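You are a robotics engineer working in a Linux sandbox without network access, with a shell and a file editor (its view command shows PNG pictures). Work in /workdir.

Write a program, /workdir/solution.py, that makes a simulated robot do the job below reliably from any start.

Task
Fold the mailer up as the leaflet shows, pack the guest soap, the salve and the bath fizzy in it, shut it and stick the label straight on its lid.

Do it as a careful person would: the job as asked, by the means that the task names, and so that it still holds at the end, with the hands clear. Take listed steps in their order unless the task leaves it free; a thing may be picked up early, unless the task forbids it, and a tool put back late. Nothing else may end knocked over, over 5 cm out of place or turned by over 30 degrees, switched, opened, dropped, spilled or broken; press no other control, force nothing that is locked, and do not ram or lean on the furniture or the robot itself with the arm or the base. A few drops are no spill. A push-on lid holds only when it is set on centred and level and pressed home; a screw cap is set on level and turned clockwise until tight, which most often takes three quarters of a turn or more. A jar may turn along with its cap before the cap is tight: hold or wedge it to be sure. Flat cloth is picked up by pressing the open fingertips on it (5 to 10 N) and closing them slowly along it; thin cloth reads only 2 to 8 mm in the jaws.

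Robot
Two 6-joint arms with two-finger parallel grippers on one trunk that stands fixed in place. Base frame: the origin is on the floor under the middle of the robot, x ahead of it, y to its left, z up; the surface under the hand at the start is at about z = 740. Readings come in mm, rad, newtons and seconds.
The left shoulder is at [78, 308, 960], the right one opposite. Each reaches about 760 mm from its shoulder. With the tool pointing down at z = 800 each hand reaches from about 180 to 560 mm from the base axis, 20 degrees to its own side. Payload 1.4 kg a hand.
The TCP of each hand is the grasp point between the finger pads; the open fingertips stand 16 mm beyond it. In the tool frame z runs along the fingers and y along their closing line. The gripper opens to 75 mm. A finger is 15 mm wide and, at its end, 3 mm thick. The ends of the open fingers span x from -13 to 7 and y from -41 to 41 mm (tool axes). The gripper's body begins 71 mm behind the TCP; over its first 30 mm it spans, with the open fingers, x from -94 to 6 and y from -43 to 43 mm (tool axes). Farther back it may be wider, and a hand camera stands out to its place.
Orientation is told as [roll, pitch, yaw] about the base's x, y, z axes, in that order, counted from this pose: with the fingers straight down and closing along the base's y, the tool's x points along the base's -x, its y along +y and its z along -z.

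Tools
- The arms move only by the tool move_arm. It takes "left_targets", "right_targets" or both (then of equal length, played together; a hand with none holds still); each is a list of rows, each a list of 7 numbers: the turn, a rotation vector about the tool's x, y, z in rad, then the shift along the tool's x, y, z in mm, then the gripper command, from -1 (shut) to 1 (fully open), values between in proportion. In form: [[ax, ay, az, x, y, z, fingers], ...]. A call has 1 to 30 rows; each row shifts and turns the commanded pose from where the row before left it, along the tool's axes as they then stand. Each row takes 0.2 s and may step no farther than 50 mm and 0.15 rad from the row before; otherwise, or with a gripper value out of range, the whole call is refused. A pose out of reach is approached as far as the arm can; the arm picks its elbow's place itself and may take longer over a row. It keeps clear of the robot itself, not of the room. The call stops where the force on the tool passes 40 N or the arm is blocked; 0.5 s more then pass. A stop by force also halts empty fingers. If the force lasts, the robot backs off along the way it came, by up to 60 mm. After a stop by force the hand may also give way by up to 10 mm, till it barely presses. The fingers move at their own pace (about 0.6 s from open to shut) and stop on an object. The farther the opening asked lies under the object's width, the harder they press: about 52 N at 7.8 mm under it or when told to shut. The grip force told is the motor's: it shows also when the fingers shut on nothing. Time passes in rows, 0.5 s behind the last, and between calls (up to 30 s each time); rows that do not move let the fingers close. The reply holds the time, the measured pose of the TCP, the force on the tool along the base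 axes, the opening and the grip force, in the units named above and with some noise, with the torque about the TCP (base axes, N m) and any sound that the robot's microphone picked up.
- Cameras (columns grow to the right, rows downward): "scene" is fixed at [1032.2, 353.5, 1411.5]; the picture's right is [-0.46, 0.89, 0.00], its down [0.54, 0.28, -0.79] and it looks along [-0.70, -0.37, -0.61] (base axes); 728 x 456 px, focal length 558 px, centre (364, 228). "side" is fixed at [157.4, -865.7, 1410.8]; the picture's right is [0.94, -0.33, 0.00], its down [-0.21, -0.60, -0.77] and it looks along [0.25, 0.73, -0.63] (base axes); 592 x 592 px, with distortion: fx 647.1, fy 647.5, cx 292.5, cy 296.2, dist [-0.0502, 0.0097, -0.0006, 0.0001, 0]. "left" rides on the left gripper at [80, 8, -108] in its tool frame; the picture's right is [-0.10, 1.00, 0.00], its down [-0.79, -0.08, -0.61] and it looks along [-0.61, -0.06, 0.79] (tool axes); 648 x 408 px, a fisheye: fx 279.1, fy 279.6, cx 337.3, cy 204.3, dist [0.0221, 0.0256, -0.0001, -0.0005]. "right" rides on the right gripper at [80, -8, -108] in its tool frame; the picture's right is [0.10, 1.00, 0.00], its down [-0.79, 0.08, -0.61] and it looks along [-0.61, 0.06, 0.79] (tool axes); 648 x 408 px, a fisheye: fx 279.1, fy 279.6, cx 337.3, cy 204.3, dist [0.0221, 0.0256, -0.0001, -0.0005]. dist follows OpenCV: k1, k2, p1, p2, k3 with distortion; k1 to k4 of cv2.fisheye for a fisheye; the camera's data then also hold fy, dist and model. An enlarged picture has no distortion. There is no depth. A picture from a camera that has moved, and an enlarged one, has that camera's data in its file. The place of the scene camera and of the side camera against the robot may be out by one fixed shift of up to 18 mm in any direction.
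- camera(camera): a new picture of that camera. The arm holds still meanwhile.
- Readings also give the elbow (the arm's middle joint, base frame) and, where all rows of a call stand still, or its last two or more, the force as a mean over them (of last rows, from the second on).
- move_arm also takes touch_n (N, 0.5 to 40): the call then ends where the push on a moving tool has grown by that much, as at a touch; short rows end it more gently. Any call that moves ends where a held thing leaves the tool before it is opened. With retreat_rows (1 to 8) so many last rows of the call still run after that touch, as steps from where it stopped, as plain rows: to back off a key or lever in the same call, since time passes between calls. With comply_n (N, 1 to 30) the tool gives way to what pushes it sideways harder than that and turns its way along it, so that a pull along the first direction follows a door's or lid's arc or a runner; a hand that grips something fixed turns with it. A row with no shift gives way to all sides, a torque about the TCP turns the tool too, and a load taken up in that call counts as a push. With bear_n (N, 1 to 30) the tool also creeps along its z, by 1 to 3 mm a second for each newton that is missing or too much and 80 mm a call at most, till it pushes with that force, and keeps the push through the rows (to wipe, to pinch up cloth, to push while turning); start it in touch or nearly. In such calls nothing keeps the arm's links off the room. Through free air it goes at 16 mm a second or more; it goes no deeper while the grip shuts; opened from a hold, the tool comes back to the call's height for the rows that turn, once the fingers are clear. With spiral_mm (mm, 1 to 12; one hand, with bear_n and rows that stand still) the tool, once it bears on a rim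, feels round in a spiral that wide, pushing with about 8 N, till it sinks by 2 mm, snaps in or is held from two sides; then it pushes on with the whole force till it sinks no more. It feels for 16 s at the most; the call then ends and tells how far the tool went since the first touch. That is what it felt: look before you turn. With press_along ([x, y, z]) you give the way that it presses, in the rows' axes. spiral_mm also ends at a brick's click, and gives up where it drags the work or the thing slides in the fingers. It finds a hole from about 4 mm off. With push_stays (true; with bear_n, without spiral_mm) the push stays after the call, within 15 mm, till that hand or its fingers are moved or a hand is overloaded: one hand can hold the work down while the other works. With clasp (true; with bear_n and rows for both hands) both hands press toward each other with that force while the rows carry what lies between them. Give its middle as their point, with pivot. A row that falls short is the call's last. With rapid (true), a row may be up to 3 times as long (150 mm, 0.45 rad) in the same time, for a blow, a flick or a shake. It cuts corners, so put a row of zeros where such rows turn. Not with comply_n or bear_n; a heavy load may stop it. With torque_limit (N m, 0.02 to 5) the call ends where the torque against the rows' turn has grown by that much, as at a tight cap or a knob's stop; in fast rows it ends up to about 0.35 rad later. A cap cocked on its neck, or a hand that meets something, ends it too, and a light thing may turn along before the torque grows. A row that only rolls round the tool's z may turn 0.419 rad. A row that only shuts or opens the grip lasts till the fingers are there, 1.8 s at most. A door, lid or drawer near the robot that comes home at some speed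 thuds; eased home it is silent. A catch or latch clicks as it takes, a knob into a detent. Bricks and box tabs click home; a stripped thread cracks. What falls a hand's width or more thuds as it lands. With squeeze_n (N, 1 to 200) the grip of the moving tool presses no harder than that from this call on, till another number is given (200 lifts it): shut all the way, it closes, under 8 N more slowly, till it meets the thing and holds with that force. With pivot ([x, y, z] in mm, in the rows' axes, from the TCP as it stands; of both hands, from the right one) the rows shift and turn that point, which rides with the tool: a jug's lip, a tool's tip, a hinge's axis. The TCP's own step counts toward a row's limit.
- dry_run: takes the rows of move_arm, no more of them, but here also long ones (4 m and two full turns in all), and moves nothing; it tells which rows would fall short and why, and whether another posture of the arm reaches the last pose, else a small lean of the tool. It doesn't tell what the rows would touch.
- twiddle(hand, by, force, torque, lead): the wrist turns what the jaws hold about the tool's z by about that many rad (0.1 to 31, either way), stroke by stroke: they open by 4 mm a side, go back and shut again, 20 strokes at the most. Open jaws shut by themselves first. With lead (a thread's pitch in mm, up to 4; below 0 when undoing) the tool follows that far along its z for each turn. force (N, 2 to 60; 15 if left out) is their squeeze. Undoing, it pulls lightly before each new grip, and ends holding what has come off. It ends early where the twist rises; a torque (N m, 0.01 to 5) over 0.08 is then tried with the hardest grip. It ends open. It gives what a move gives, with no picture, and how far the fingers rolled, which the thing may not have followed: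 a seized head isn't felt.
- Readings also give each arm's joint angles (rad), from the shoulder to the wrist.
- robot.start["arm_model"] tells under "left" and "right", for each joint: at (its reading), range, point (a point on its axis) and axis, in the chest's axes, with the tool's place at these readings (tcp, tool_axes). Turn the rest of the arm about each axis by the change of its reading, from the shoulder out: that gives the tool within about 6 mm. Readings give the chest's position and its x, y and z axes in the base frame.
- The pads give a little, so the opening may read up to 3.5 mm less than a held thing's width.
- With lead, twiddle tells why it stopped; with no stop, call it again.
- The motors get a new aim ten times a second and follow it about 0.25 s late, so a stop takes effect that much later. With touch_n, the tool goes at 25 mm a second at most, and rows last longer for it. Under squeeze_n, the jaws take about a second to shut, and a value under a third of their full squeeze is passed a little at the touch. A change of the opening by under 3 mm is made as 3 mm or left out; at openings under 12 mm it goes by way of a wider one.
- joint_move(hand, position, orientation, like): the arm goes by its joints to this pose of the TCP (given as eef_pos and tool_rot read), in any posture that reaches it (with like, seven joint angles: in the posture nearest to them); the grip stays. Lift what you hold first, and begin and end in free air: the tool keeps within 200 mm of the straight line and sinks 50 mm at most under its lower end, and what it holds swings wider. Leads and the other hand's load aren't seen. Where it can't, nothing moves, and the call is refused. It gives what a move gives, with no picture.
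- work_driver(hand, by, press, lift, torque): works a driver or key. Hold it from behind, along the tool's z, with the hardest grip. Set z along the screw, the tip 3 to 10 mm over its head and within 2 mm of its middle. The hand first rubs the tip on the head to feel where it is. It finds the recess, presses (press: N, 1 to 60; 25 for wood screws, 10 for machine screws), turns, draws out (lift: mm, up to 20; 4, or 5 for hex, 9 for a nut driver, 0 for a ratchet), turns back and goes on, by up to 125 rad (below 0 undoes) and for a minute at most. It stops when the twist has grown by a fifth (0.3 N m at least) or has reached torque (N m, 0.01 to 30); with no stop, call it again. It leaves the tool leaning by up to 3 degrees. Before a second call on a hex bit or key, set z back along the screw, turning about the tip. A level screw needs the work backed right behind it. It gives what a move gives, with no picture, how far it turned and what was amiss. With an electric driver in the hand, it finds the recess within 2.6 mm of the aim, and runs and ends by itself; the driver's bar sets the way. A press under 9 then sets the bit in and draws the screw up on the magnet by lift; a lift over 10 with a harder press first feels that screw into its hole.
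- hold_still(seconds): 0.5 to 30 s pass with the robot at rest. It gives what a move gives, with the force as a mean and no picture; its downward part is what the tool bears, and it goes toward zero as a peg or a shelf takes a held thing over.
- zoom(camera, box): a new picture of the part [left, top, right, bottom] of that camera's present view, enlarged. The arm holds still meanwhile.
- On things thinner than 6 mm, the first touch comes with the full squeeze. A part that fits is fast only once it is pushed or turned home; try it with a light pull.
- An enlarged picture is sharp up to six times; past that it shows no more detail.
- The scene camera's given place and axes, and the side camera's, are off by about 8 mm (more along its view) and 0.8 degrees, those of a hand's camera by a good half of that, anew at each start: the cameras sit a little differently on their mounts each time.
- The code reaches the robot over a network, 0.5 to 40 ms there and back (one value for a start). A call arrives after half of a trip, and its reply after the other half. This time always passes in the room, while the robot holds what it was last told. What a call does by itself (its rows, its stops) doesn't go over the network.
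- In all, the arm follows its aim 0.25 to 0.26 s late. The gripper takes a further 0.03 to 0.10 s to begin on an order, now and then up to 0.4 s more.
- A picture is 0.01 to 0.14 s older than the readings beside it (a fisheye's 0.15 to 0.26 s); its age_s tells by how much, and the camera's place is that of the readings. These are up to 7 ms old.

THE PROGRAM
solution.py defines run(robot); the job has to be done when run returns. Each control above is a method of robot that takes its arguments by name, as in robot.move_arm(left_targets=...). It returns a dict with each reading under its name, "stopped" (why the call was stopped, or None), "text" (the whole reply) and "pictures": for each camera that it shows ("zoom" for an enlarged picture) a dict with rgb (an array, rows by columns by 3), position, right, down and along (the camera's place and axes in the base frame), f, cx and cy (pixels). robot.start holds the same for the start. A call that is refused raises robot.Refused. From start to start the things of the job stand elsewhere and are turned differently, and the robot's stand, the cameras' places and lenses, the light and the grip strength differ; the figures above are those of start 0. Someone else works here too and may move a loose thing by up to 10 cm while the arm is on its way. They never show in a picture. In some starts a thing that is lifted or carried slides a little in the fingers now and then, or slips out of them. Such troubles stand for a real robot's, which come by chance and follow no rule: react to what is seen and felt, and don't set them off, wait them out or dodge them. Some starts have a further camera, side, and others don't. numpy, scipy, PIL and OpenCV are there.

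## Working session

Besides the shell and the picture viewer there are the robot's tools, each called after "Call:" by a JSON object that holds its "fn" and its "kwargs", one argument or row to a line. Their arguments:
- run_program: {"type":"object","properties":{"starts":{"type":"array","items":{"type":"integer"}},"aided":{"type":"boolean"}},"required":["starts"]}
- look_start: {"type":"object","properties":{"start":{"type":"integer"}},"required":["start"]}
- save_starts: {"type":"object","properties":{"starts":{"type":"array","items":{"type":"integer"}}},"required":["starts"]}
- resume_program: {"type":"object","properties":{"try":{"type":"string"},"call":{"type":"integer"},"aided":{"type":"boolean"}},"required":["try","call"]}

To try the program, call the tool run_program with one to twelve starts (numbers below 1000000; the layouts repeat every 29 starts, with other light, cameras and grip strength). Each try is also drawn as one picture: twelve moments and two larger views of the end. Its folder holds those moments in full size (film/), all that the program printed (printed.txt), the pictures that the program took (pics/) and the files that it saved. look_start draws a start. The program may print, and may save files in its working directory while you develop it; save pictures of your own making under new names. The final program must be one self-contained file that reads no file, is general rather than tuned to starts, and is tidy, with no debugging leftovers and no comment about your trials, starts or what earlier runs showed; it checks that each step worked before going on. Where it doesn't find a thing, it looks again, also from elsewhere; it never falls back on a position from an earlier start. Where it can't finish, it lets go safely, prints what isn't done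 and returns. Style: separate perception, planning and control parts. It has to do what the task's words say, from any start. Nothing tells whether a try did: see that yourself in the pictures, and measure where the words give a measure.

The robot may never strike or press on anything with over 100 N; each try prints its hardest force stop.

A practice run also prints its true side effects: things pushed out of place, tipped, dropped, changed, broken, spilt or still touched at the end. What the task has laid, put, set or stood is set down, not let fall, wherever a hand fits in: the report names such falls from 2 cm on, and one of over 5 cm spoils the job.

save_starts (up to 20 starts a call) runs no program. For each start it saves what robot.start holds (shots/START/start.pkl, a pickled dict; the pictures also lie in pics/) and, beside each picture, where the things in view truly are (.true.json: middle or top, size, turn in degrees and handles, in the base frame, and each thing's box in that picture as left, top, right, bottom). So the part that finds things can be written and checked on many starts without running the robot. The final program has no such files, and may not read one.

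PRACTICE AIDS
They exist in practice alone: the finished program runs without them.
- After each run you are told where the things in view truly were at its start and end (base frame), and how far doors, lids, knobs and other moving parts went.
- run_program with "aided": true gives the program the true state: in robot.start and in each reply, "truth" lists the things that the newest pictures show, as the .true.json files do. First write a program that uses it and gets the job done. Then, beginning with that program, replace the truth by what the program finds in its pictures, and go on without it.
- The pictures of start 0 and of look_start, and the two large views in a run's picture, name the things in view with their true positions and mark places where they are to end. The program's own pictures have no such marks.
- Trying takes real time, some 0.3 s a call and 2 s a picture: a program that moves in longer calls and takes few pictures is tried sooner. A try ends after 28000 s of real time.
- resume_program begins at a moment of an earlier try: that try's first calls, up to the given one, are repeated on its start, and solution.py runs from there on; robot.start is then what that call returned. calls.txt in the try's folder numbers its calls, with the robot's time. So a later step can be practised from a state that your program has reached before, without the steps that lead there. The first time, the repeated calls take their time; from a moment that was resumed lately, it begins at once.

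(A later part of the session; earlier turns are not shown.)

Call:
{"fn": "run_program", "kwargs": {
  "starts": [126,131,135,145,146,147,148,149,150,151],
  "aided": true
}}

```text
start 126: the program ran to its end; ended at 1133 s after 789 calls; force stops 6, the hardest at 54 N; side effects: none; picture: runs/111_start126/film.png
truly, at the start (base frame, mm): mailer middle [268.0, -75.0, 741.0], turned -61.0 degrees; guest soap middle [346.0, 281.0, 757.0], turned 123.0 degrees; mailer inside top [271.0, -73.0, 743.0], turned -61.0 degrees; salve middle [423.0, 288.0, 756.0], turned 115.0 degrees; bath fizzy middle [430.0, 369.0, 756.0], turned -60.0 degrees; label middle [373.0, -353.0, 815.0], turned -110.0 degrees; mailer left lid wing middle [365.0, 102.0, 741.0], turned to 0.0 degrees (shut 90.0, open 0.0); mailer left back ear middle [284.0, 70.0, 741.0], turned to 0.0 degrees (shut 90.0, open 0.0); gift order tray middle [393.0, 309.0, 747.0], turned 120.0 degrees; label feeder middle [409.0, -366.0, 777.0], turned -110.0 degrees; mailer lid middle [416.0, 7.0, 741.0], turned to -0.0 degrees (shut 90.0, open 0.0); mailer tuck flap middle [486.0, 45.0, 741.0], turned to -0.0 degrees (shut 90.0, open 0.0); mailer left inner wall middle [175.0, 93.0, 741.0], turned to 0.0 degrees (shut 90.0, open 0.0); mailer left wall top middle [191.0, 65.0, 741.0], turned to 0.0 degrees (shut 90.0, open 0.0); mailer left outer wall middle [206.0, 36.0, 741.0], turned to -0.0 degrees (shut 90.0, open 0.0); mailer back wall middle [343.0, -34.0, 741.0], turned to -0.0 degrees (shut 90.0, open 0.0)
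truly, at the end (base frame, mm): mailer middle [409.0, -4.0, 741.0], turned -88.0 degrees; guest soap middle [424.0, -1.0, 755.0], turned 178.0 degrees; mailer inside top [413.0, -4.0, 743.0], turned -88.0 degrees; salve middle [428.0, 49.0, 754.0], turned 132.0 degrees; bath fizzy middle [421.0, -54.0, 754.0], turned -142.0 degrees; label middle [373.0, -353.0, 815.0], turned -110.0 degrees; label feeder middle [409.0, -366.0, 777.0], turned -110.0 degrees; gift order tray middle [390.0, 313.0, 747.0], turned 119.0 degrees; mailer right lid wing middle [428.0, -90.0, 844.0], turned to 91.6 degrees (shut 90.0, open 0.0); mailer right wall top middle [412.0, -100.0, 800.0], turned to 82.2 degrees (shut 90.0, open 0.0); mailer left lid wing middle [422.0, 84.0, 844.0], turned to 87.5 degrees (shut 90.0, open 0.0); mailer right front ear middle [381.0, -101.0, 769.0], turned to 89.5 degrees (shut 90.0, open 0.0); mailer left wall top middle [406.0, 91.0, 800.0], turned to 80.5 degrees (shut 90.0, open 0.0); mailer right outer wall middle [413.0, -103.0, 771.0], turned to 89.6 degrees (shut 90.0, open 0.0); mailer right inner wall middle [412.0, -96.0, 772.0], turned to 97.0 degrees (shut 90.0, open 0.0); mailer left front ear middle [374.0, 90.0, 769.0], turned to 89.5 degrees (shut 90.0, open 0.0)
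truly, parts that move: mailer left lid wing turns from 90 (shut) to 0 (open) degrees: 0 at the start, 0 to 157.2 on the way, 87.5 at the end; mailer left back ear turns from 90 (shut) to 0 (open) degrees: 0 at the start, 0 to 131.9 on the way, 89.5 at the end; mailer lid turns from 90 (shut) to 0 (open) degrees: -0 at the start, -1.8 to 39.9 on the way, 19.2 at the end; mailer tuck flap turns from 90 (shut) to 0 (open) degrees: -0 at the start, -1.3 to 142.9 on the way, 84.6 at the end; mailer left inner wall turns from 90 (shut) to 0 (open) degrees: 0 at the start, -1.2 to 101.6 on the way, 98.7 at the end; mailer left wall top turns from 90 (shut) to 0 (open) degrees: 0 at the start, -1.9 to 99.3 on the way, 80.5 at the end; mailer left outer wall turns from 90 (shut) to 0 (open) degrees: -0 at the start, -5.8 to 90.4 on the way, 89.6 at the end; mailer back wall turns from 90 (shut) to 0 (open) degrees: -0 at the start, -0 to 91.3 on the way, 91.3 at the end

start 131: the program ran to its end; ended at 741 s after 485 calls; force stops 0; side effects: none; picture: runs/111_start131/film.png
truly, at the start (base frame, mm): mailer middle [287.0, -198.0, 741.0], turned -57.0 degrees; guest soap middle [476.0, 254.0, 757.0], turned 7.0 degrees; mailer inside top [291.0, -196.0, 743.0], turned -57.0 degrees; salve middle [449.0, 182.0, 756.0], turned -1.0 degrees; bath fizzy middle [518.0, 140.0, 756.0], turned -176.0 degrees; label middle [448.0, -500.0, 815.0], turned -82.0 degrees; body lotion bottle middle [267.0, 564.0, 842.0], turned 1.0 degrees; body lotion bottle middle [384.0, 561.0, 842.0], turned -2.0 degrees; mailer right outer wall middle [358.0, -304.0, 741.0], turned to -0.0 degrees (shut 90.0, open 0.0); mailer right back ear middle [424.0, -252.0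, 741.0], turned to 0.0 degrees (shut 90.0, open 0.0); mailer right wall top middle [375.0, -331.0, 741.0], turned to 0.0 degrees (shut 90.0, open 0.0); body lotion bottle middle [327.0, 606.0, 842.0], turned 4.0 degrees; body lotion bottle middle [149.0, 566.0, 842.0], turned 0.0 degrees; body lotion bottle middle [210.0, 606.0, 842.0], turned 7.0 degrees; mailer back wall middle [359.0, -151.0, 741.0], turned to -0.0 degrees (shut 90.0, open 0.0); mailer right inner wall middle [393.0, -358.0, 741.0], turned to 0.0 degrees (shut 90.0, open 0.0)
truly, at the end (base frame, mm): mailer middle [360.0, -107.0, 741.0], turned -90.0 degrees; guest soap middle [475.0, 275.0, 757.0], turned -2.0 degrees; mailer inside top [364.0, -107.0, 743.0], turned -90.0 degrees; salve middle [437.0, 208.0, 756.0], turned -9.0 degrees; bath fizzy middle [499.0, 156.0, 756.0], turned 175.0 degrees; label middle [448.0, -500.0, 815.0], turned -82.0 degrees; mailer right inner wall middle [360.0, -271.0, 784.0], turned to 64.6 degrees (shut 90.0, open 0.0); mailer right front ear middle [308.0, -199.0, 778.0], turned to 96.5 degrees (shut 90.0, open 0.0); mailer right wall top middle [360.0, -265.0, 754.0], turned to 9.0 degrees (shut 90.0, open 0.0); mailer right outer wall middle [360.0, -234.0, 747.0], turned to 11.5 degrees (shut 90.0, open 0.0); mailer right back ear middle [416.0, -202.0, 779.0], turned to 87.7 degrees (shut 90.0, open 0.0); mailer right lid wing middle [491.0, -215.0, 827.0], turned to 0.8 degrees (shut 90.0, open 0.0); mailer front wall middle [287.0, -107.0, 765.0], turned to 55.1 degrees (shut 90.0, open 0.0); gift order tray middle [471.0, 220.0, 747.0], turned -5.0 degrees; body lotion bottle middle [267.0, 564.0, 842.0], turned 1.0 degrees; body wash bottle middle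 [268.0, 568.0, 1155.0], turned -3.0 degrees
truly, parts that move: mailer right outer wall turns from 90 (shut) to 0 (open) degrees: -0 at the start, -7.4 to 88.1 on the way, 11.5 at the end; mailer right back ear turns from 90 (shut) to 0 (open) degrees: 0 at the start, 0 to 159.2 on the way, 87.7 at the end; mailer right wall top turns from 90 (shut) to 0 (open) degrees: 0 at the start, -2.1 to 26.1 on the way, 9 at the end; mailer back wall turns from 90 (shut) to 0 (open) degrees: -0 at the start, -0 to 90.9 on the way, 48.8 at the end; mailer right inner wall turns from 90 (shut) to 0 (open) degrees: 0 at the start, -1.4 to 110.6 on the way, 64.6 at the end; mailer right front ear turns from 90 (shut) to 0 (open) degrees: -0 at the start, -0 to 164.7 on the way, 96.5 at the end; mailer front wall turns from 90 (shut) to 0 (open) degrees: 0 at the start, 0 to 97 on the way, 55.1 at the end; mailer left front ear turns from 90 (shut) to 0 (open) degrees: -0 at the start, -0 to 138.9 on the way, 80.5 at the end

start 135: the program ran to its end; ended at 1250 s after 838 calls; force stops 0; side effects: none; picture: runs/111_start135/film.png
truly, at the start (base frame, mm): mailer middle [291.0, -41.0, 741.0], turned -114.0 degrees; guest soap middle [468.0, 233.0, 757.0], turned 118.0 degrees; mailer inside top [295.0, -42.0, 743.0], turned -114.0 degrees; salve middle [546.0, 233.0, 756.0], turned 110.0 degrees; bath fizzy middle [560.0, 312.0, 756.0], turned -65.0 degrees; label middle [415.0, -429.0, 815.0], turned -118.0 degrees; body lotion bottle middle [267.0, 614.0, 842.0], turned 1.0 degrees; body lotion bottle middle [149.0, 616.0, 842.0], turned 0.0 degrees; body lotion bottle middle [383.0, 611.0, 842.0], turned -2.0 degrees; body lotion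 bottle middle [209.0, 656.0, 842.0], turned 7.0 degrees; body lotion bottle middle [326.0, 656.0, 842.0], turned 4.0 degrees; body wash bottle middle [149.0, 618.0, 1155.0], turned 3.0 degrees; mailer front wall middle [214.0, -6.0, 741.0], turned to 0.0 degrees (shut 90.0, open 0.0); mailer right outer wall middle [239.0, -157.0, 741.0], turned to -0.0 degrees (shut 90.0, open 0.0); body wash bottle middle [384.0, 622.0, 1155.0], turned 0.0 degrees; mailer right front ear middle [166.0, -115.0, 741.0], turned to -0.0 degrees (shut 90.0, open 0.0)
truly, at the end (base frame, mm): mailer middle [392.0, -22.0, 741.0], turned -87.0 degrees; label middle [396.0, -43.0, 799.0], turned -86.0 degrees; mailer right wall top middle [396.0, -117.0, 800.0], turned to 81.0 degrees (shut 90.0, open 0.0); label feeder middle [449.0, -446.0, 777.0], turned -118.0 degrees; mailer right front ear middle [364.0, -119.0, 770.0], turned to 89.5 degrees (shut 90.0, open 0.0); mailer right outer wall middle [396.0, -121.0, 771.0], turned to 89.6 degrees (shut 90.0, open 0.0); mailer right inner wall middle [396.0, -113.0, 772.0], turned to 98.2 degrees (shut 90.0, open 0.0); mailer right lid wing middle [396.0, -108.0, 776.0], turned to 91.7 degrees (shut 90.0, open 0.0); mailer left wall top middle [387.0, 73.0, 800.0], turned to 81.2 degrees (shut 90.0, open 0.0); mailer right back ear middle [427.0, -116.0, 769.0], turned to 89.5 degrees (shut 90.0, open 0.0); mailer left outer wall middle [387.0, 76.0, 771.0], turned to 89.6 degrees (shut 90.0, open 0.0); gift order tray middle [518.0, 276.0, 747.0], turned 108.0 degrees; mailer left inner wall middle [387.0, 69.0, 772.0], turned to 98.0 degrees (shut 90.0, open 0.0); mailer left lid wing middle [387.0, 65.0, 776.0], turned to 90.4 degrees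 (shut 90.0, open 0.0); body lotion bottle middle [267.0, 614.0, 842.0], turned 1.0 degrees; mailer lid middle [392.0, -22.0, 797.0], turned to 91.1 degrees (shut 90.0, open 0.0)
truly, parts that move: mailer front wall turns from 90 (shut) to 0 (open) degrees: 0 at the start, 0 to 95.9 on the way, 89.1 at the end; mailer right outer wall turns from 90 (shut) to 0 (open) degrees: -0 at the start, -4 to 90.4 on the way, 89.6 at the end; mailer right front ear turns from 90 (shut) to 0 (open) degrees: -0 at the start, -0 to 161 on the way, 89.5 at the end; mailer right inner wall turns from 90 (shut) to 0 (open) degrees: 0 at the start, -0.5 to 109.9 on the way, 98.2 at the end; mailer right back ear turns from 90 (shut) to 0 (open) degrees: 0 at the start, 0 to 136.2 on the way, 89.5 at the end; mailer right wall top turns from 90 (shut) to 0 (open) degrees: 0 at the start, -0.9 to 99.1 on the way, 81 at the end; mailer right lid wing turns from 90 (shut) to 0 (open) degrees: 0 at the start, -12.1 to 167.5 on the way, 91.7 at the end; mailer left inner wall turns from 90 (shut) to 0 (open) degrees: 0 at the start, -0.8 to 106.9 on the way, 98 at the end

start 145: the program ran to its end; ended at 841 s after 551 calls; force stops 0; side effects: none; picture: runs/111_start145/film.png
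truly, at the start (base frame, mm): mailer middle [312.0, -195.0, 741.0], turned -70.0 degrees; guest soap middle [507.0, 251.0, 757.0], turned 5.0 degrees; mailer inside top [316.0, -193.0, 743.0], turned -70.0 degrees; salve middle [477.0, 180.0, 756.0], turned -3.0 degrees; bath fizzy middle [545.0, 135.0, 756.0], turned -178.0 degrees; label middle [348.0, -520.0, 815.0], turned -123.0 degrees; body lotion bottle middle [267.0, 564.0, 842.0], turned 1.0 degrees; mailer back wall middle [393.0, -166.0, 741.0], turned to -0.0 degrees (shut 90.0, open 0.0); mailer front wall middle [232.0, -223.0, 741.0], turned to 0.0 degrees (shut 90.0, open 0.0); body lotion bottle middle [384.0, 561.0, 842.0], turned -2.0 degrees; mailer right outer wall middle [355.0, -315.0, 741.0], turned to -0.0 degrees (shut 90.0, open 0.0); body wash bottle middle [385.0, 572.0, 1155.0], turned 0.0 degrees; mailer right back ear middle [432.0, -279.0, 741.0], turned to 0.0 degrees (shut 90.0, open 0.0); body lotion bottle middle [327.0, 606.0, 842.0], turned 4.0 degrees; mailer right front ear middle [273.0, -336.0, 741.0], turned to -0.0 degrees (shut 90.0, open 0.0); mailer right wall top middle [366.0, -345.0, 741.0], turned to 0.0 degrees (shut 90.0, open 0.0)
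truly, at the end (base frame, mm): mailer middle [411.0, -164.0, 741.0], turned -85.0 degrees; guest soap middle [516.0, 280.0, 757.0], turned -5.0 degrees; mailer inside top [415.0, -164.0, 743.0], turned -85.0 degrees; salve middle [474.0, 214.0, 756.0], turned -12.0 degrees; bath fizzy middle [533.0, 160.0, 756.0], turned 172.0 degrees; label middle [348.0, -520.0, 815.0], turned -123.0 degrees; mailer right front ear middle [367.0, -261.0, 778.0], turned to 93.4 degrees (shut 90.0, open 0.0); mailer right inner wall middle [424.0, -326.0, 783.0], turned to 69.8 degrees (shut 90.0, open 0.0); mailer front wall middle [339.0, -170.0, 765.0], turned to 55.1 degrees (shut 90.0, open 0.0); mailer right wall top middle [424.0, -322.0, 754.0], turned to 8.0 degrees (shut 90.0, open 0.0); mailer right outer wall middle [421.0, -291.0, 747.0], turned to 10.9 degrees (shut 90.0, open 0.0); mailer right back ear middle [468.0, -254.0, 778.0], turned to 92.0 degrees (shut 90.0, open 0.0); mailer right lid wing middle [530.0, -258.0, 843.0], turned to 39.9 degrees (shut 90.0, open 0.0); body lotion bottle middle [384.0, 561.0, 842.0], turned -2.0 degrees; mailer left front ear middle [351.0, -70.0, 778.0], turned to 80.6 degrees (shut 90.0, open 0.0); mailer lid middle [532.0, -155.0, 834.0], turned to -6.2 degrees (shut 90.0, open 0.0)
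truly, parts that move: mailer back wall turns from 90 (shut) to 0 (open) degrees: -0 at the start, -0 to 88.7 on the way, 58.4 at the end; mailer front wall turns from 90 (shut) to 0 (open) degrees: 0 at the start, 0 to 95.7 on the way, 55.1 at the end; mailer right outer wall turns from 90 (shut) to 0 (open) degrees: -0 at the start, -6.2 to 83.7 on the way, 10.9 at the end; mailer right back ear turns from 90 (shut) to 0 (open) degrees: 0 at the start, 0 to 159.2 on the way, 92 at the end; mailer right front ear turns from 90 (shut) to 0 (open) degrees: -0 at the start, -0 to 160.8 on the way, 93.4 at the end; mailer right wall top turns from 90 (shut) to 0 (open) degrees: 0 at the start, -1.8 to 22.6 on the way, 8 at the end; mailer right inner wall turns from 90 (shut) to 0 (open) degrees: 0 at the start, -1.2 to 124.5 on the way, 69.8 at the end; mailer left outer wall turns from 90 (shut) to 0 (open) degrees: -0 at the start, -1.4 to 8.7 on the way, 0.5 at the end

start 146: the program ran to its end; ended at 1324 s after 918 calls; force stops 0; side effects: none; picture: runs/111_start146/film.png
truly, at the start (base frame, mm): mailer middle [418.0, -62.0, 741.0], turned -76.0 degrees; guest soap middle [463.0, 316.0, 757.0], turned 133.0 degrees; mailer inside top [422.0, -61.0, 743.0], turned -76.0 degrees; salve middle [537.0, 336.0, 756.0], turned 125.0 degrees; bath fizzy middle [530.0, 417.0, 756.0], turned -50.0 degrees; label middle [507.0, -433.0, 815.0], turned -101.0 degrees; mailer left inner wall middle [373.0, 124.0, 741.0], turned to 0.0 degrees (shut 90.0, open 0.0); mailer left wall top middle [381.0, 93.0, 741.0], turned to 0.0 degrees (shut 90.0, open 0.0); mailer left outer wall middle [388.0, 62.0, 741.0], turned to -0.0 degrees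 (shut 90.0, open 0.0); mailer left front ear middle [308.0, 35.0, 741.0], turned to -0.0 degrees (shut 90.0, open 0.0); mailer left back ear middle [472.0, 74.0, 741.0], turned to 0.0 degrees (shut 90.0, open 0.0); mailer left lid wing middle [558.0, 83.0, 741.0], turned to 0.0 degrees (shut 90.0, open 0.0); gift order tray middle [504.0, 352.0, 747.0], turned 130.0 degrees; mailer front wall middle [335.0, -82.0, 741.0], turned to 0.0 degrees (shut 90.0, open 0.0); mailer back wall middle [502.0, -42.0, 741.0], turned to -0.0 degrees (shut 90.0, open 0.0); label feeder middle [544.0, -441.0, 777.0], turned -101.0 degrees
truly, at the end (base frame, mm): mailer middle [380.0, -7.0, 741.0], turned -90.0 degrees; label middle [383.0, -29.0, 799.0], turned -90.0 degrees; mailer right wall top middle [380.0, -102.0, 800.0], turned to 81.2 degrees (shut 90.0, open 0.0); mailer left wall top middle [381.0, 89.0, 800.0], turned to 80.6 degrees (shut 90.0, open 0.0); mailer right front ear middle [348.0, -102.0, 770.0], turned to 89.5 degrees (shut 90.0, open 0.0); mailer left front ear middle [349.0, 89.0, 770.0], turned to 89.5 degrees (shut 90.0, open 0.0); mailer right outer wall middle [380.0, -105.0, 771.0], turned to 89.6 degrees (shut 90.0, open 0.0); mailer right inner wall middle [380.0, -98.0, 772.0], turned to 98.0 degrees (shut 90.0, open 0.0); mailer left outer wall middle [381.0, 92.0, 771.0], turned to 89.6 degrees (shut 90.0, open 0.0); mailer right lid wing middle [380.0, -94.0, 776.0], turned to 90.0 degrees (shut 90.0, open 0.0); mailer left inner wall middle [381.0, 85.0, 772.0], turned to 98.6 degrees (shut 90.0, open 0.0); mailer left lid wing middle [381.0, 80.0, 776.0], turned to 91.4 degrees (shut 90.0, open 0.0); gift order tray middle [505.0, 352.0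, 747.0], turned 130.0 degrees; label feeder middle [544.0, -441.0, 777.0], turned -101.0 degrees; mailer lid middle [381.0, -7.0, 797.0], turned to 91.1 degrees (shut 90.0, open 0.0); mailer front wall middle [323.0, -6.0, 770.0], turned to 89.2 degrees (shut 90.0, open 0.0)
truly, parts that move: mailer left inner wall turns from 90 (shut) to 0 (open) degrees: 0 at the start, -1.1 to 111.3 on the way, 98.6 at the end; mailer left wall top turns from 90 (shut) to 0 (open) degrees: 0 at the start, -1.7 to 99 on the way, 80.6 at the end; mailer left outer wall turns from 90 (shut) to 0 (open) degrees: -0 at the start, -5.7 to 90.4 on the way, 89.6 at the end; mailer left front ear turns from 90 (shut) to 0 (open) degrees: -0 at the start, -0 to 146.8 on the way, 89.5 at the end; mailer left back ear turns from 90 (shut) to 0 (open) degrees: 0 at the start, 0 to 124.5 on the way, 89.5 at the end; mailer left lid wing turns from 90 (shut) to 0 (open) degrees: 0 at the start, 0 to 167.5 on the way, 91.4 at the end; mailer front wall turns from 90 (shut) to 0 (open) degrees: 0 at the start, 0 to 98 on the way, 89.2 at the end; mailer back wall turns from 90 (shut) to 0 (open) degrees: -0 at the start, -0 to 91.3 on the way, 91.2 at the end

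start 147: the program ran to its end; ended at 1235 s after 858 calls; force stops 4, the hardest at 56 N; side effects: none; picture: runs/111_start147/film.png
truly, at the start (base frame, mm): mailer middle [387.0, -167.0, 741.0], turned -59.0 degrees; guest soap middle [347.0, 208.0, 757.0], turned 61.0 degrees; mailer inside top [390.0, -165.0, 743.0], turned -59.0 degrees; salve middle [388.0, 142.0, 756.0], turned 53.0 degrees; bath fizzy middle [463.0, 173.0, 756.0], turned -122.0 degrees; label middle [478.0, -509.0, 815.0], turned -128.0 degrees; mailer front wall middle [314.0, -211.0, 741.0], turned to 0.0 degrees (shut 90.0, open 0.0); mailer left inner wall middle [287.0, -3.0, 741.0], turned to 0.0 degrees (shut 90.0, open 0.0); mailer left wall top middle [303.0, -30.0, 741.0], turned to 0.0 degrees (shut 90.0, open 0.0); mailer right front ear middle [377.0, -313.0, 741.0], turned to -0.0 degrees (shut 90.0, open 0.0); mailer left outer wall middle [320.0, -58.0, 741.0], turned to -0.0 degrees (shut 90.0, open 0.0); mailer right outer wall middle [453.0, -276.0, 741.0], turned to -0.0 degrees (shut 90.0, open 0.0); mailer left back ear middle [396.0, -21.0, 741.0], turned to 0.0 degrees (shut 90.0, open 0.0); mailer left front ear middle [252.0, -108.0, 741.0], turned to -0.0 degrees (shut 90.0, open 0.0); mailer right wall top middle [470.0, -303.0, 741.0], turned to 0.0 degrees (shut 90.0, open 0.0); gift order tray middle [393.0, 178.0, 747.0], turned 58.0 degrees
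truly, at the end (base frame, mm): mailer middle [425.0, -77.0, 741.0], turned -79.0 degrees; guest soap middle [443.0, -74.0, 755.0], turned 9.0 degrees; mailer inside top [429.0, -76.0, 743.0], turned -79.0 degrees; salve middle [435.0, -20.0, 754.0], turned 109.0 degrees; bath fizzy middle [453.0, -129.0, 754.0], turned -117.0 degrees; label middle [478.0, -509.0, 815.0], turned -128.0 degrees; body lotion bottle middle [317.0, 514.0, 842.0], turned 1.0 degrees; body wash bottle middle [318.0, 518.0, 1155.0], turned -3.0 degrees; mailer right lid wing middle [472.0, -156.0, 853.0], turned to 91.5 degrees (shut 90.0, open 0.0); body lotion bottle middle [199.0, 516.0, 842.0], turned 0.0 degrees; mailer right wall top middle [443.0, -171.0, 800.0], turned to 81.4 degrees (shut 90.0, open 0.0); mailer right front ear middle [413.0, -177.0, 769.0], turned to 89.5 degrees (shut 90.0, open 0.0); body wash bottle middle [199.0, 517.0, 1155.0], turned 3.0 degrees; gift order tray middle [394.0, 178.0, 747.0], turned 58.0 degrees; body lotion bottle middle [434.0, 511.0, 842.0], turned -2.0 degrees; mailer right outer wall middle [444.0, -174.0, 771.0], turned to 89.6 degrees (shut 90.0, open 0.0)
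truly, parts that move: mailer front wall turns from 90 (shut) to 0 (open) degrees: 0 at the start, 0 to 98.1 on the way, 90.7 at the end; mailer left inner wall turns from 90 (shut) to 0 (open) degrees: 0 at the start, -1.1 to 110.2 on the way, 98 at the end; mailer left wall top turns from 90 (shut) to 0 (open) degrees: 0 at the start, -1.6 to 99.2 on the way, 81.2 at the end; mailer right front ear turns from 90 (shut) to 0 (open) degrees: -0 at the start, -0 to 156.9 on the way, 89.5 at the end; mailer left outer wall turns from 90 (shut) to 0 (open) degrees: -0 at the start, -5.4 to 90.4 on the way, 89.6 at the end; mailer right outer wall turns from 90 (shut) to 0 (open) degrees: -0 at the start, -7.1 to 90.4 on the way, 89.6 at the end; mailer left back ear turns from 90 (shut) to 0 (open) degrees: 0 at the start, -0.4 to 133.3 on the way, 89.5 at the end; mailer left front ear turns from 90 (shut) to 0 (open) degrees: -0 at the start, -0 to 143 on the way, 89.5 at the end

start 148: the program ran to its end; ended at 1028 s after 786 calls; force stops 0; side effects: none; picture: runs/111_start148/film.png
truly, at the start (base frame, mm): mailer middle [417.0, -44.0, 741.0], turned -102.0 degrees; guest soap middle [525.0, 282.0, 757.0], turned 115.0 degrees; mailer inside top [420.0, -45.0, 743.0], turned -102.0 degrees; salve middle [602.0, 278.0, 756.0], turned 107.0 degrees; bath fizzy middle [620.0, 357.0, 756.0], turned -68.0 degrees; label middle [502.0, -438.0, 815.0], turned -72.0 degrees; body wash bottle middle [249.0, 668.0, 1155.0], turned 3.0 degrees; body wash bottle middle [133.0, 669.0, 1155.0], turned 0.0 degrees; body wash bottle middle [368.0, 668.0, 1155.0], turned -3.0 degrees; body wash bottle middle [308.0, 713.0, 1155.0], turned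 -1.0 degrees; body lotion bottle middle [249.0, 666.0, 842.0], turned 0.0 degrees; body lotion bottle middle [132.0, 661.0, 842.0], turned 1.0 degrees; body lotion bottle middle [367.0, 664.0, 842.0], turned 1.0 degrees; body lotion bottle middle [309.0, 706.0, 842.0], turned 7.0 degrees; mailer right inner wall middle [378.0, -232.0, 741.0], turned to 0.0 degrees (shut 90.0, open 0.0); body wash bottle middle [426.0, 713.0, 1155.0], turned 7.0 degrees
truly, at the end (base frame, mm): mailer middle [379.0, -9.0, 741.0], turned -90.0 degrees; guest soap middle [385.0, -11.0, 755.0], turned -179.0 degrees; mailer inside top [383.0, -9.0, 743.0], turned -90.0 degrees; salve middle [387.0, 49.0, 754.0], turned 47.0 degrees; bath fizzy middle [385.0, -60.0, 754.0], turned -163.0 degrees; label middle [502.0, -438.0, 815.0], turned -72.0 degrees; mailer right lid wing middle [395.0, -96.0, 845.0], turned to 89.8 degrees (shut 90.0, open 0.0); mailer right wall top middle [379.0, -104.0, 800.0], turned to 82.0 degrees (shut 90.0, open 0.0); mailer left lid wing middle [395.0, 78.0, 845.0], turned to 90.2 degrees (shut 90.0, open 0.0); mailer right front ear middle [347.0, -104.0, 769.0], turned to 89.5 degrees (shut 90.0, open 0.0); mailer right outer wall middle [379.0, -108.0, 771.0], turned to 89.6 degrees (shut 90.0, open 0.0); mailer left wall top middle [379.0, 86.0, 800.0], turned to 80.1 degrees (shut 90.0, open 0.0); mailer right inner wall middle [379.0, -101.0, 772.0], turned to 97.2 degrees (shut 90.0, open 0.0); mailer right back ear middle [410.0, -104.0, 769.0], turned to 89.5 degrees (shut 90.0, open 0.0); mailer left front ear middle [347.0, 86.0, 769.0], turned to 89.5 degrees (shut 90.0, open 0.0); mailer left outer wall middle [379.0, 89.0, 771.0], turned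 to 89.6 degrees (shut 90.0, open 0.0)
truly, parts that move: mailer right inner wall turns from 90 (shut) to 0 (open) degrees: 0 at the start, -0.9 to 110.1 on the way, 97.2 at the end; mailer right wall top turns from 90 (shut) to 0 (open) degrees: 0 at the start, -1.4 to 98.9 on the way, 82 at the end; mailer right front ear turns from 90 (shut) to 0 (open) degrees: -0 at the start, -0 to 155.4 on the way, 89.5 at the end; mailer right outer wall turns from 90 (shut) to 0 (open) degrees: -0 at the start, -4.5 to 90.4 on the way, 89.6 at the end; mailer right back ear turns from 90 (shut) to 0 (open) degrees: 0 at the start, -0.1 to 137.1 on the way, 89.5 at the end; mailer left front ear turns from 90 (shut) to 0 (open) degrees: -0 at the start, -0 to 146 on the way, 89.5 at the end; mailer left inner wall turns from 90 (shut) to 0 (open) degrees: 0 at the start, -1.1 to 109.9 on the way, 99.1 at the end; mailer left wall top turns from 90 (shut) to 0 (open) degrees: 0 at the start, -1.6 to 99.1 on the way, 80.1 at the end

start 149: the program ran to its end; ended at 360 s after 240 calls; force stops 0; side effects: none; picture: runs/111_start149/film.png
truly, at the start (base frame, mm): mailer middle [323.0, -90.0, 741.0], turned -118.0 degrees; guest soap middle [416.0, 209.0, 757.0], turned 154.0 degrees; mailer inside top [326.0, -92.0, 743.0], turned -118.0 degrees; salve middle [478.0, 255.0, 756.0], turned 146.0 degrees; bath fizzy middle [443.0, 328.0, 756.0], turned -29.0 degrees; label middle [447.0, -443.0, 815.0], turned -106.0 degrees; gift order tray middle [442.0, 257.0, 747.0], turned 151.0 degrees; mailer left inner wall middle [413.0, 79.0, 741.0], turned to 0.0 degrees (shut 90.0, open 0.0); mailer left front ear middle [305.0, 55.0, 741.0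], turned to -0.0 degrees (shut 90.0, open 0.0); mailer left wall top middle [398.0, 51.0, 741.0], turned to 0.0 degrees (shut 90.0, open 0.0); mailer left outer wall middle [383.0, 22.0, 741.0], turned to -0.0 degrees (shut 90.0, open 0.0); mailer front wall middle [248.0, -50.0, 741.0], turned to 0.0 degrees (shut 90.0, open 0.0); mailer right front ear middle [192.0, -156.0, 741.0], turned to -0.0 degrees (shut 90.0, open 0.0); mailer right outer wall middle [262.0, -202.0, 741.0], turned to -0.0 degrees (shut 90.0, open 0.0); mailer right wall top middle [247.0, -231.0, 741.0], turned to 0.0 degrees (shut 90.0, open 0.0); mailer back wall middle [398.0, -130.0, 741.0], turned to -0.0 degrees (shut 90.0, open 0.0)
truly, at the end (base frame, mm): mailer middle [369.0, -94.0, 741.0], turned -95.0 degrees; guest soap middle [416.0, 209.0, 757.0], turned 154.0 degrees; mailer inside top [373.0, -94.0, 743.0], turned -95.0 degrees; salve middle [478.0, 255.0, 756.0], turned 146.0 degrees; bath fizzy middle [443.0, 328.0, 756.0], turned -29.0 degrees; label middle [447.0, -443.0, 815.0], turned -106.0 degrees; mailer right front ear middle [287.0, -207.0, 764.0], turned to 0.0 degrees (shut 90.0, open 0.0); mailer right inner wall middle [353.0, -285.0, 742.0], turned to 0.0 degrees (shut 90.0, open 0.0); mailer right lid wing middle [467.0, -208.0, 844.0], turned to 26.7 degrees (shut 90.0, open 0.0); mailer right wall top middle [356.0, -253.0, 742.0], turned to -0.0 degrees (shut 90.0, open 0.0); mailer right outer wall middle [359.0, -221.0, 742.0], turned to 0.3 degrees (shut 90.0, open 0.0); mailer right back ear middle [430.0, -219.0, 765.0], turned to -0.0 degrees (shut 90.0, open 0.0); gift order tray middle [442.0, 257.0, 747.0], turned 151.0 degrees; body lotion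 bottle middle [317.0, 564.0, 842.0], turned 1.0 degrees; mailer front wall middle [296.0, -88.0, 765.0], turned to 54.5 degrees (shut 90.0, open 0.0); body wash bottle middle [318.0, 568.0, 1155.0], turned -3.0 degrees
truly, parts that move: mailer left inner wall turns from 90 (shut) to 0 (open) degrees: 0 at the start, 0 to 0.1 on the way, 0 at the end; mailer left front ear turns from 90 (shut) to 0 (open) degrees: -0 at the start, -0 to 0.1 on the way, 0.1 at the end; mailer left wall top turns from 90 (shut) to 0 (open) degrees: 0 at the start, -0.1 to 0 on the way, -0.1 at the end; mailer left outer wall turns from 90 (shut) to 0 (open) degrees: -0 at the start, -0 to 1.6 on the way, 0.6 at the end; mailer front wall turns from 90 (shut) to 0 (open) degrees: 0 at the start, 0 to 96.3 on the way, 54.5 at the end; mailer right front ear turns from 90 (shut) to 0 (open) degrees: -0 at the start, -0 to -0 on the way, 0 at the end; mailer right outer wall turns from 90 (shut) to 0 (open) degrees: -0 at the start, -0 to 1.3 on the way, 0.3 at the end; mailer right wall top turns from 90 (shut) to 0 (open) degrees: 0 at the start, 0 to 0 on the way, -0 at the end

start 150: the program ran to its end; ended at 1216 s after 824 calls; force stops 0; side effects: none; picture: runs/111_start150/film.png
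truly, at the start (base frame, mm): mailer middle [437.0, -54.0, 741.0], turned -107.0 degrees; guest soap middle [399.0, 266.0, 757.0], turned 135.0 degrees; mailer inside top [441.0, -55.0, 743.0], turned -107.0 degrees; salve middle [473.0, 288.0, 756.0], turned 127.0 degrees; bath fizzy middle [464.0, 369.0, 756.0], turned -48.0 degrees; label middle [568.0, -396.0, 815.0], turned -124.0 degrees; mailer left front ear middle [391.0, 85.0, 741.0], turned to -0.0 degrees (shut 90.0, open 0.0); mailer right front ear middle [323.0, -144.0, 741.0], turned to -0.0 degrees (shut 90.0, open 0.0); mailer left inner wall middle [492.0, 130.0, 741.0], turned to 0.0 degrees (shut 90.0, open 0.0); mailer left wall top middle [483.0, 100.0, 741.0], turned to 0.0 degrees (shut 90.0, open 0.0); mailer left outer wall middle [474.0, 69.0, 741.0], turned to -0.0 degrees (shut 90.0, open 0.0); gift order tray middle [440.0, 303.0, 747.0], turned 132.0 degrees; mailer front wall middle [356.0, -29.0, 741.0], turned to 0.0 degrees (shut 90.0, open 0.0); mailer right outer wall middle [401.0, -176.0, 741.0], turned to -0.0 degrees (shut 90.0, open 0.0); mailer right wall top middle [392.0, -207.0, 741.0], turned to 0.0 degrees (shut 90.0, open 0.0); mailer right inner wall middle [383.0, -237.0, 741.0], turned to 0.0 degrees (shut 90.0, open 0.0)
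truly, at the end (base frame, mm): mailer middle [380.0, 4.0, 741.0], turned -93.0 degrees; label middle [376.0, -19.0, 799.0], turned -92.0 degrees; gift order tray middle [440.0, 303.0, 747.0], turned 132.0 degrees; mailer left wall top middle [384.0, 99.0, 800.0], turned to 80.7 degrees (shut 90.0, open 0.0); mailer right wall top middle [375.0, -91.0, 800.0], turned to 80.8 degrees (shut 90.0, open 0.0); mailer left outer wall middle [385.0, 102.0, 771.0], turned to 89.6 degrees (shut 90.0, open 0.0); mailer left inner wall middle [384.0, 95.0, 772.0], turned to 98.5 degrees (shut 90.0, open 0.0); mailer right outer wall middle [375.0, -95.0, 771.0], turned to 89.6 degrees (shut 90.0, open 0.0); mailer left lid wing middle [384.0, 90.0, 776.0], turned to 91.1 degrees (shut 90.0, open 0.0); mailer right inner wall middle [375.0, -88.0, 772.0], turned to 98.4 degrees (shut 90.0, open 0.0); mailer right lid wing middle [376.0, -83.0, 776.0], turned to 90.5 degrees (shut 90.0, open 0.0); body lotion bottle middle [249.0, 616.0, 842.0], turned 0.0 degrees; body lotion bottle middle [367.0, 614.0, 842.0], turned 1.0 degrees; body wash bottle middle [249.0, 618.0, 1155.0], turned 3.0 degrees; body wash bottle middle [368.0, 618.0, 1155.0], turned -3.0 degrees; mailer lid middle [380.0, 4.0, 797.0], turned to 91.1 degrees (shut 90.0, open 0.0)
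truly, parts that move: mailer left front ear turns from 90 (shut) to 0 (open) degrees: -0 at the start, -0.7 to 141.3 on the way, 89.5 at the end; mailer right front ear turns from 90 (shut) to 0 (open) degrees: -0 at the start, -0 to 160.2 on the way, 89.5 at the end; mailer left inner wall turns from 90 (shut) to 0 (open) degrees: 0 at the start, -1.7 to 110.1 on the way, 98.5 at the end; mailer left wall top turns from 90 (shut) to 0 (open) degrees: 0 at the start, -2.3 to 99.1 on the way, 80.7 at the end; mailer left outer wall turns from 90 (shut) to 0 (open) degrees: -0 at the start, -6.7 to 90.4 on the way, 89.6 at the end; mailer front wall turns from 90 (shut) to 0 (open) degrees: 0 at the start, 0 to 97.6 on the way, 89.1 at the end; mailer right outer wall turns from 90 (shut) to 0 (open) degrees: -0 at the start, -7.4 to 90.4 on the way, 89.6 at the end; mailer right wall top turns from 90 (shut) to 0 (open) degrees: 0 at the start, -2.3 to 96.1 on the way, 80.8 at the end

start 151: the program ran to its end; ended at 1341 s after 932 calls; force stops 0; side effects: none; picture: runs/111_start151/film.png
truly, at the start (base frame, mm): mailer middle [226.0, -90.0, 741.0], turned -100.0 degrees; guest soap middle [346.0, 340.0, 757.0], turned 126.0 degrees; mailer inside top [230.0, -91.0, 743.0], turned -100.0 degrees; salve middle [423.0, 350.0, 756.0], turned 118.0 degrees; bath fizzy middle [427.0, 431.0, 756.0], turned -57.0 degrees; label middle [388.0, -433.0, 815.0], turned -60.0 degrees; gift order tray middle [393.0, 370.0, 747.0], turned 123.0 degrees; mailer left inner wall middle [259.0, 99.0, 741.0], turned to 0.0 degrees (shut 90.0, open 0.0); mailer back wall middle [311.0, -105.0, 741.0], turned to -0.0 degrees (shut 90.0, open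 0.0); mailer left wall top middle [254.0, 67.0, 741.0], turned to 0.0 degrees (shut 90.0, open 0.0); mailer left back ear middle [330.0, 13.0, 741.0], turned to 0.0 degrees (shut 90.0, open 0.0); mailer left outer wall middle [248.0, 35.0, 741.0], turned to -0.0 degrees (shut 90.0, open 0.0); mailer front wall middle [142.0, -76.0, 741.0], turned to 0.0 degrees (shut 90.0, open 0.0); mailer lid middle [393.0, -119.0, 741.0], turned to -0.0 degrees (shut 90.0, open 0.0); mailer right back ear middle [289.0, -223.0, 741.0], turned to 0.0 degrees (shut 90.0, open 0.0); mailer right outer wall middle [204.0, -216.0, 741.0], turned to -0.0 degrees (shut 90.0, open 0.0)
truly, at the end (base frame, mm): mailer middle [406.0, -15.0, 741.0], turned -83.0 degrees; label middle [412.0, -36.0, 799.0], turned -83.0 degrees; label feeder middle [421.0, -413.0, 777.0], turned -60.0 degrees; gift order tray middle [393.0, 370.0, 747.0], turned 123.0 degrees; mailer right wall top middle [418.0, -109.0, 800.0], turned to 82.6 degrees (shut 90.0, open 0.0); mailer right front ear middle [386.0, -113.0, 770.0], turned to 89.5 degrees (shut 90.0, open 0.0); mailer left wall top middle [394.0, 80.0, 800.0], turned to 80.4 degrees (shut 90.0, open 0.0); mailer right outer wall middle [418.0, -112.0, 771.0], turned to 89.6 degrees (shut 90.0, open 0.0); mailer right inner wall middle [417.0, -105.0, 772.0], turned to 96.6 degrees (shut 90.0, open 0.0); mailer right lid wing middle [417.0, -101.0, 776.0], turned to 90.2 degrees (shut 90.0, open 0.0); mailer left front ear middle [363.0, 76.0, 770.0], turned to 89.5 degrees (shut 90.0, open 0.0); mailer left outer wall middle [394.0, 83.0, 771.0], turned to 89.6 degrees (shut 90.0, open 0.0); mailer left inner wall middle [395.0, 76.0, 772.0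], turned to 98.8 degrees (shut 90.0, open 0.0); mailer left lid wing middle [396.0, 72.0, 776.0], turned to 89.6 degrees (shut 90.0, open 0.0); mailer front wall middle [349.0, -22.0, 770.0], turned to 89.2 degrees (shut 90.0, open 0.0); mailer tuck flap middle [352.0, -21.0, 770.0], turned to 88.6 degrees (shut 90.0, open 0.0)
truly, parts that move: mailer left inner wall turns from 90 (shut) to 0 (open) degrees: 0 at the start, -1.6 to 110.3 on the way, 98.8 at the end; mailer back wall turns from 90 (shut) to 0 (open) degrees: -0 at the start, -0 to 91.3 on the way, 91.2 at the end; mailer left wall top turns from 90 (shut) to 0 (open) degrees: 0 at the start, -2.2 to 99 on the way, 80.4 at the end; mailer left back ear turns from 90 (shut) to 0 (open) degrees: 0 at the start, 0 to 131.9 on the way, 89.5 at the end; mailer left outer wall turns from 90 (shut) to 0 (open) degrees: -0 at the start, -6.7 to 90.3 on the way, 89.6 at the end; mailer front wall turns from 90 (shut) to 0 (open) degrees: 0 at the start, 0 to 95.9 on the way, 89.2 at the end; mailer lid turns from 90 (shut) to 0 (open) degrees: -0 at the start, -1.8 to 91.2 on the way, 91 at the end; mailer right back ear turns from 90 (shut) to 0 (open) degrees: 0 at the start, 0 to 133.5 on the way, 89.5 at the end
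```

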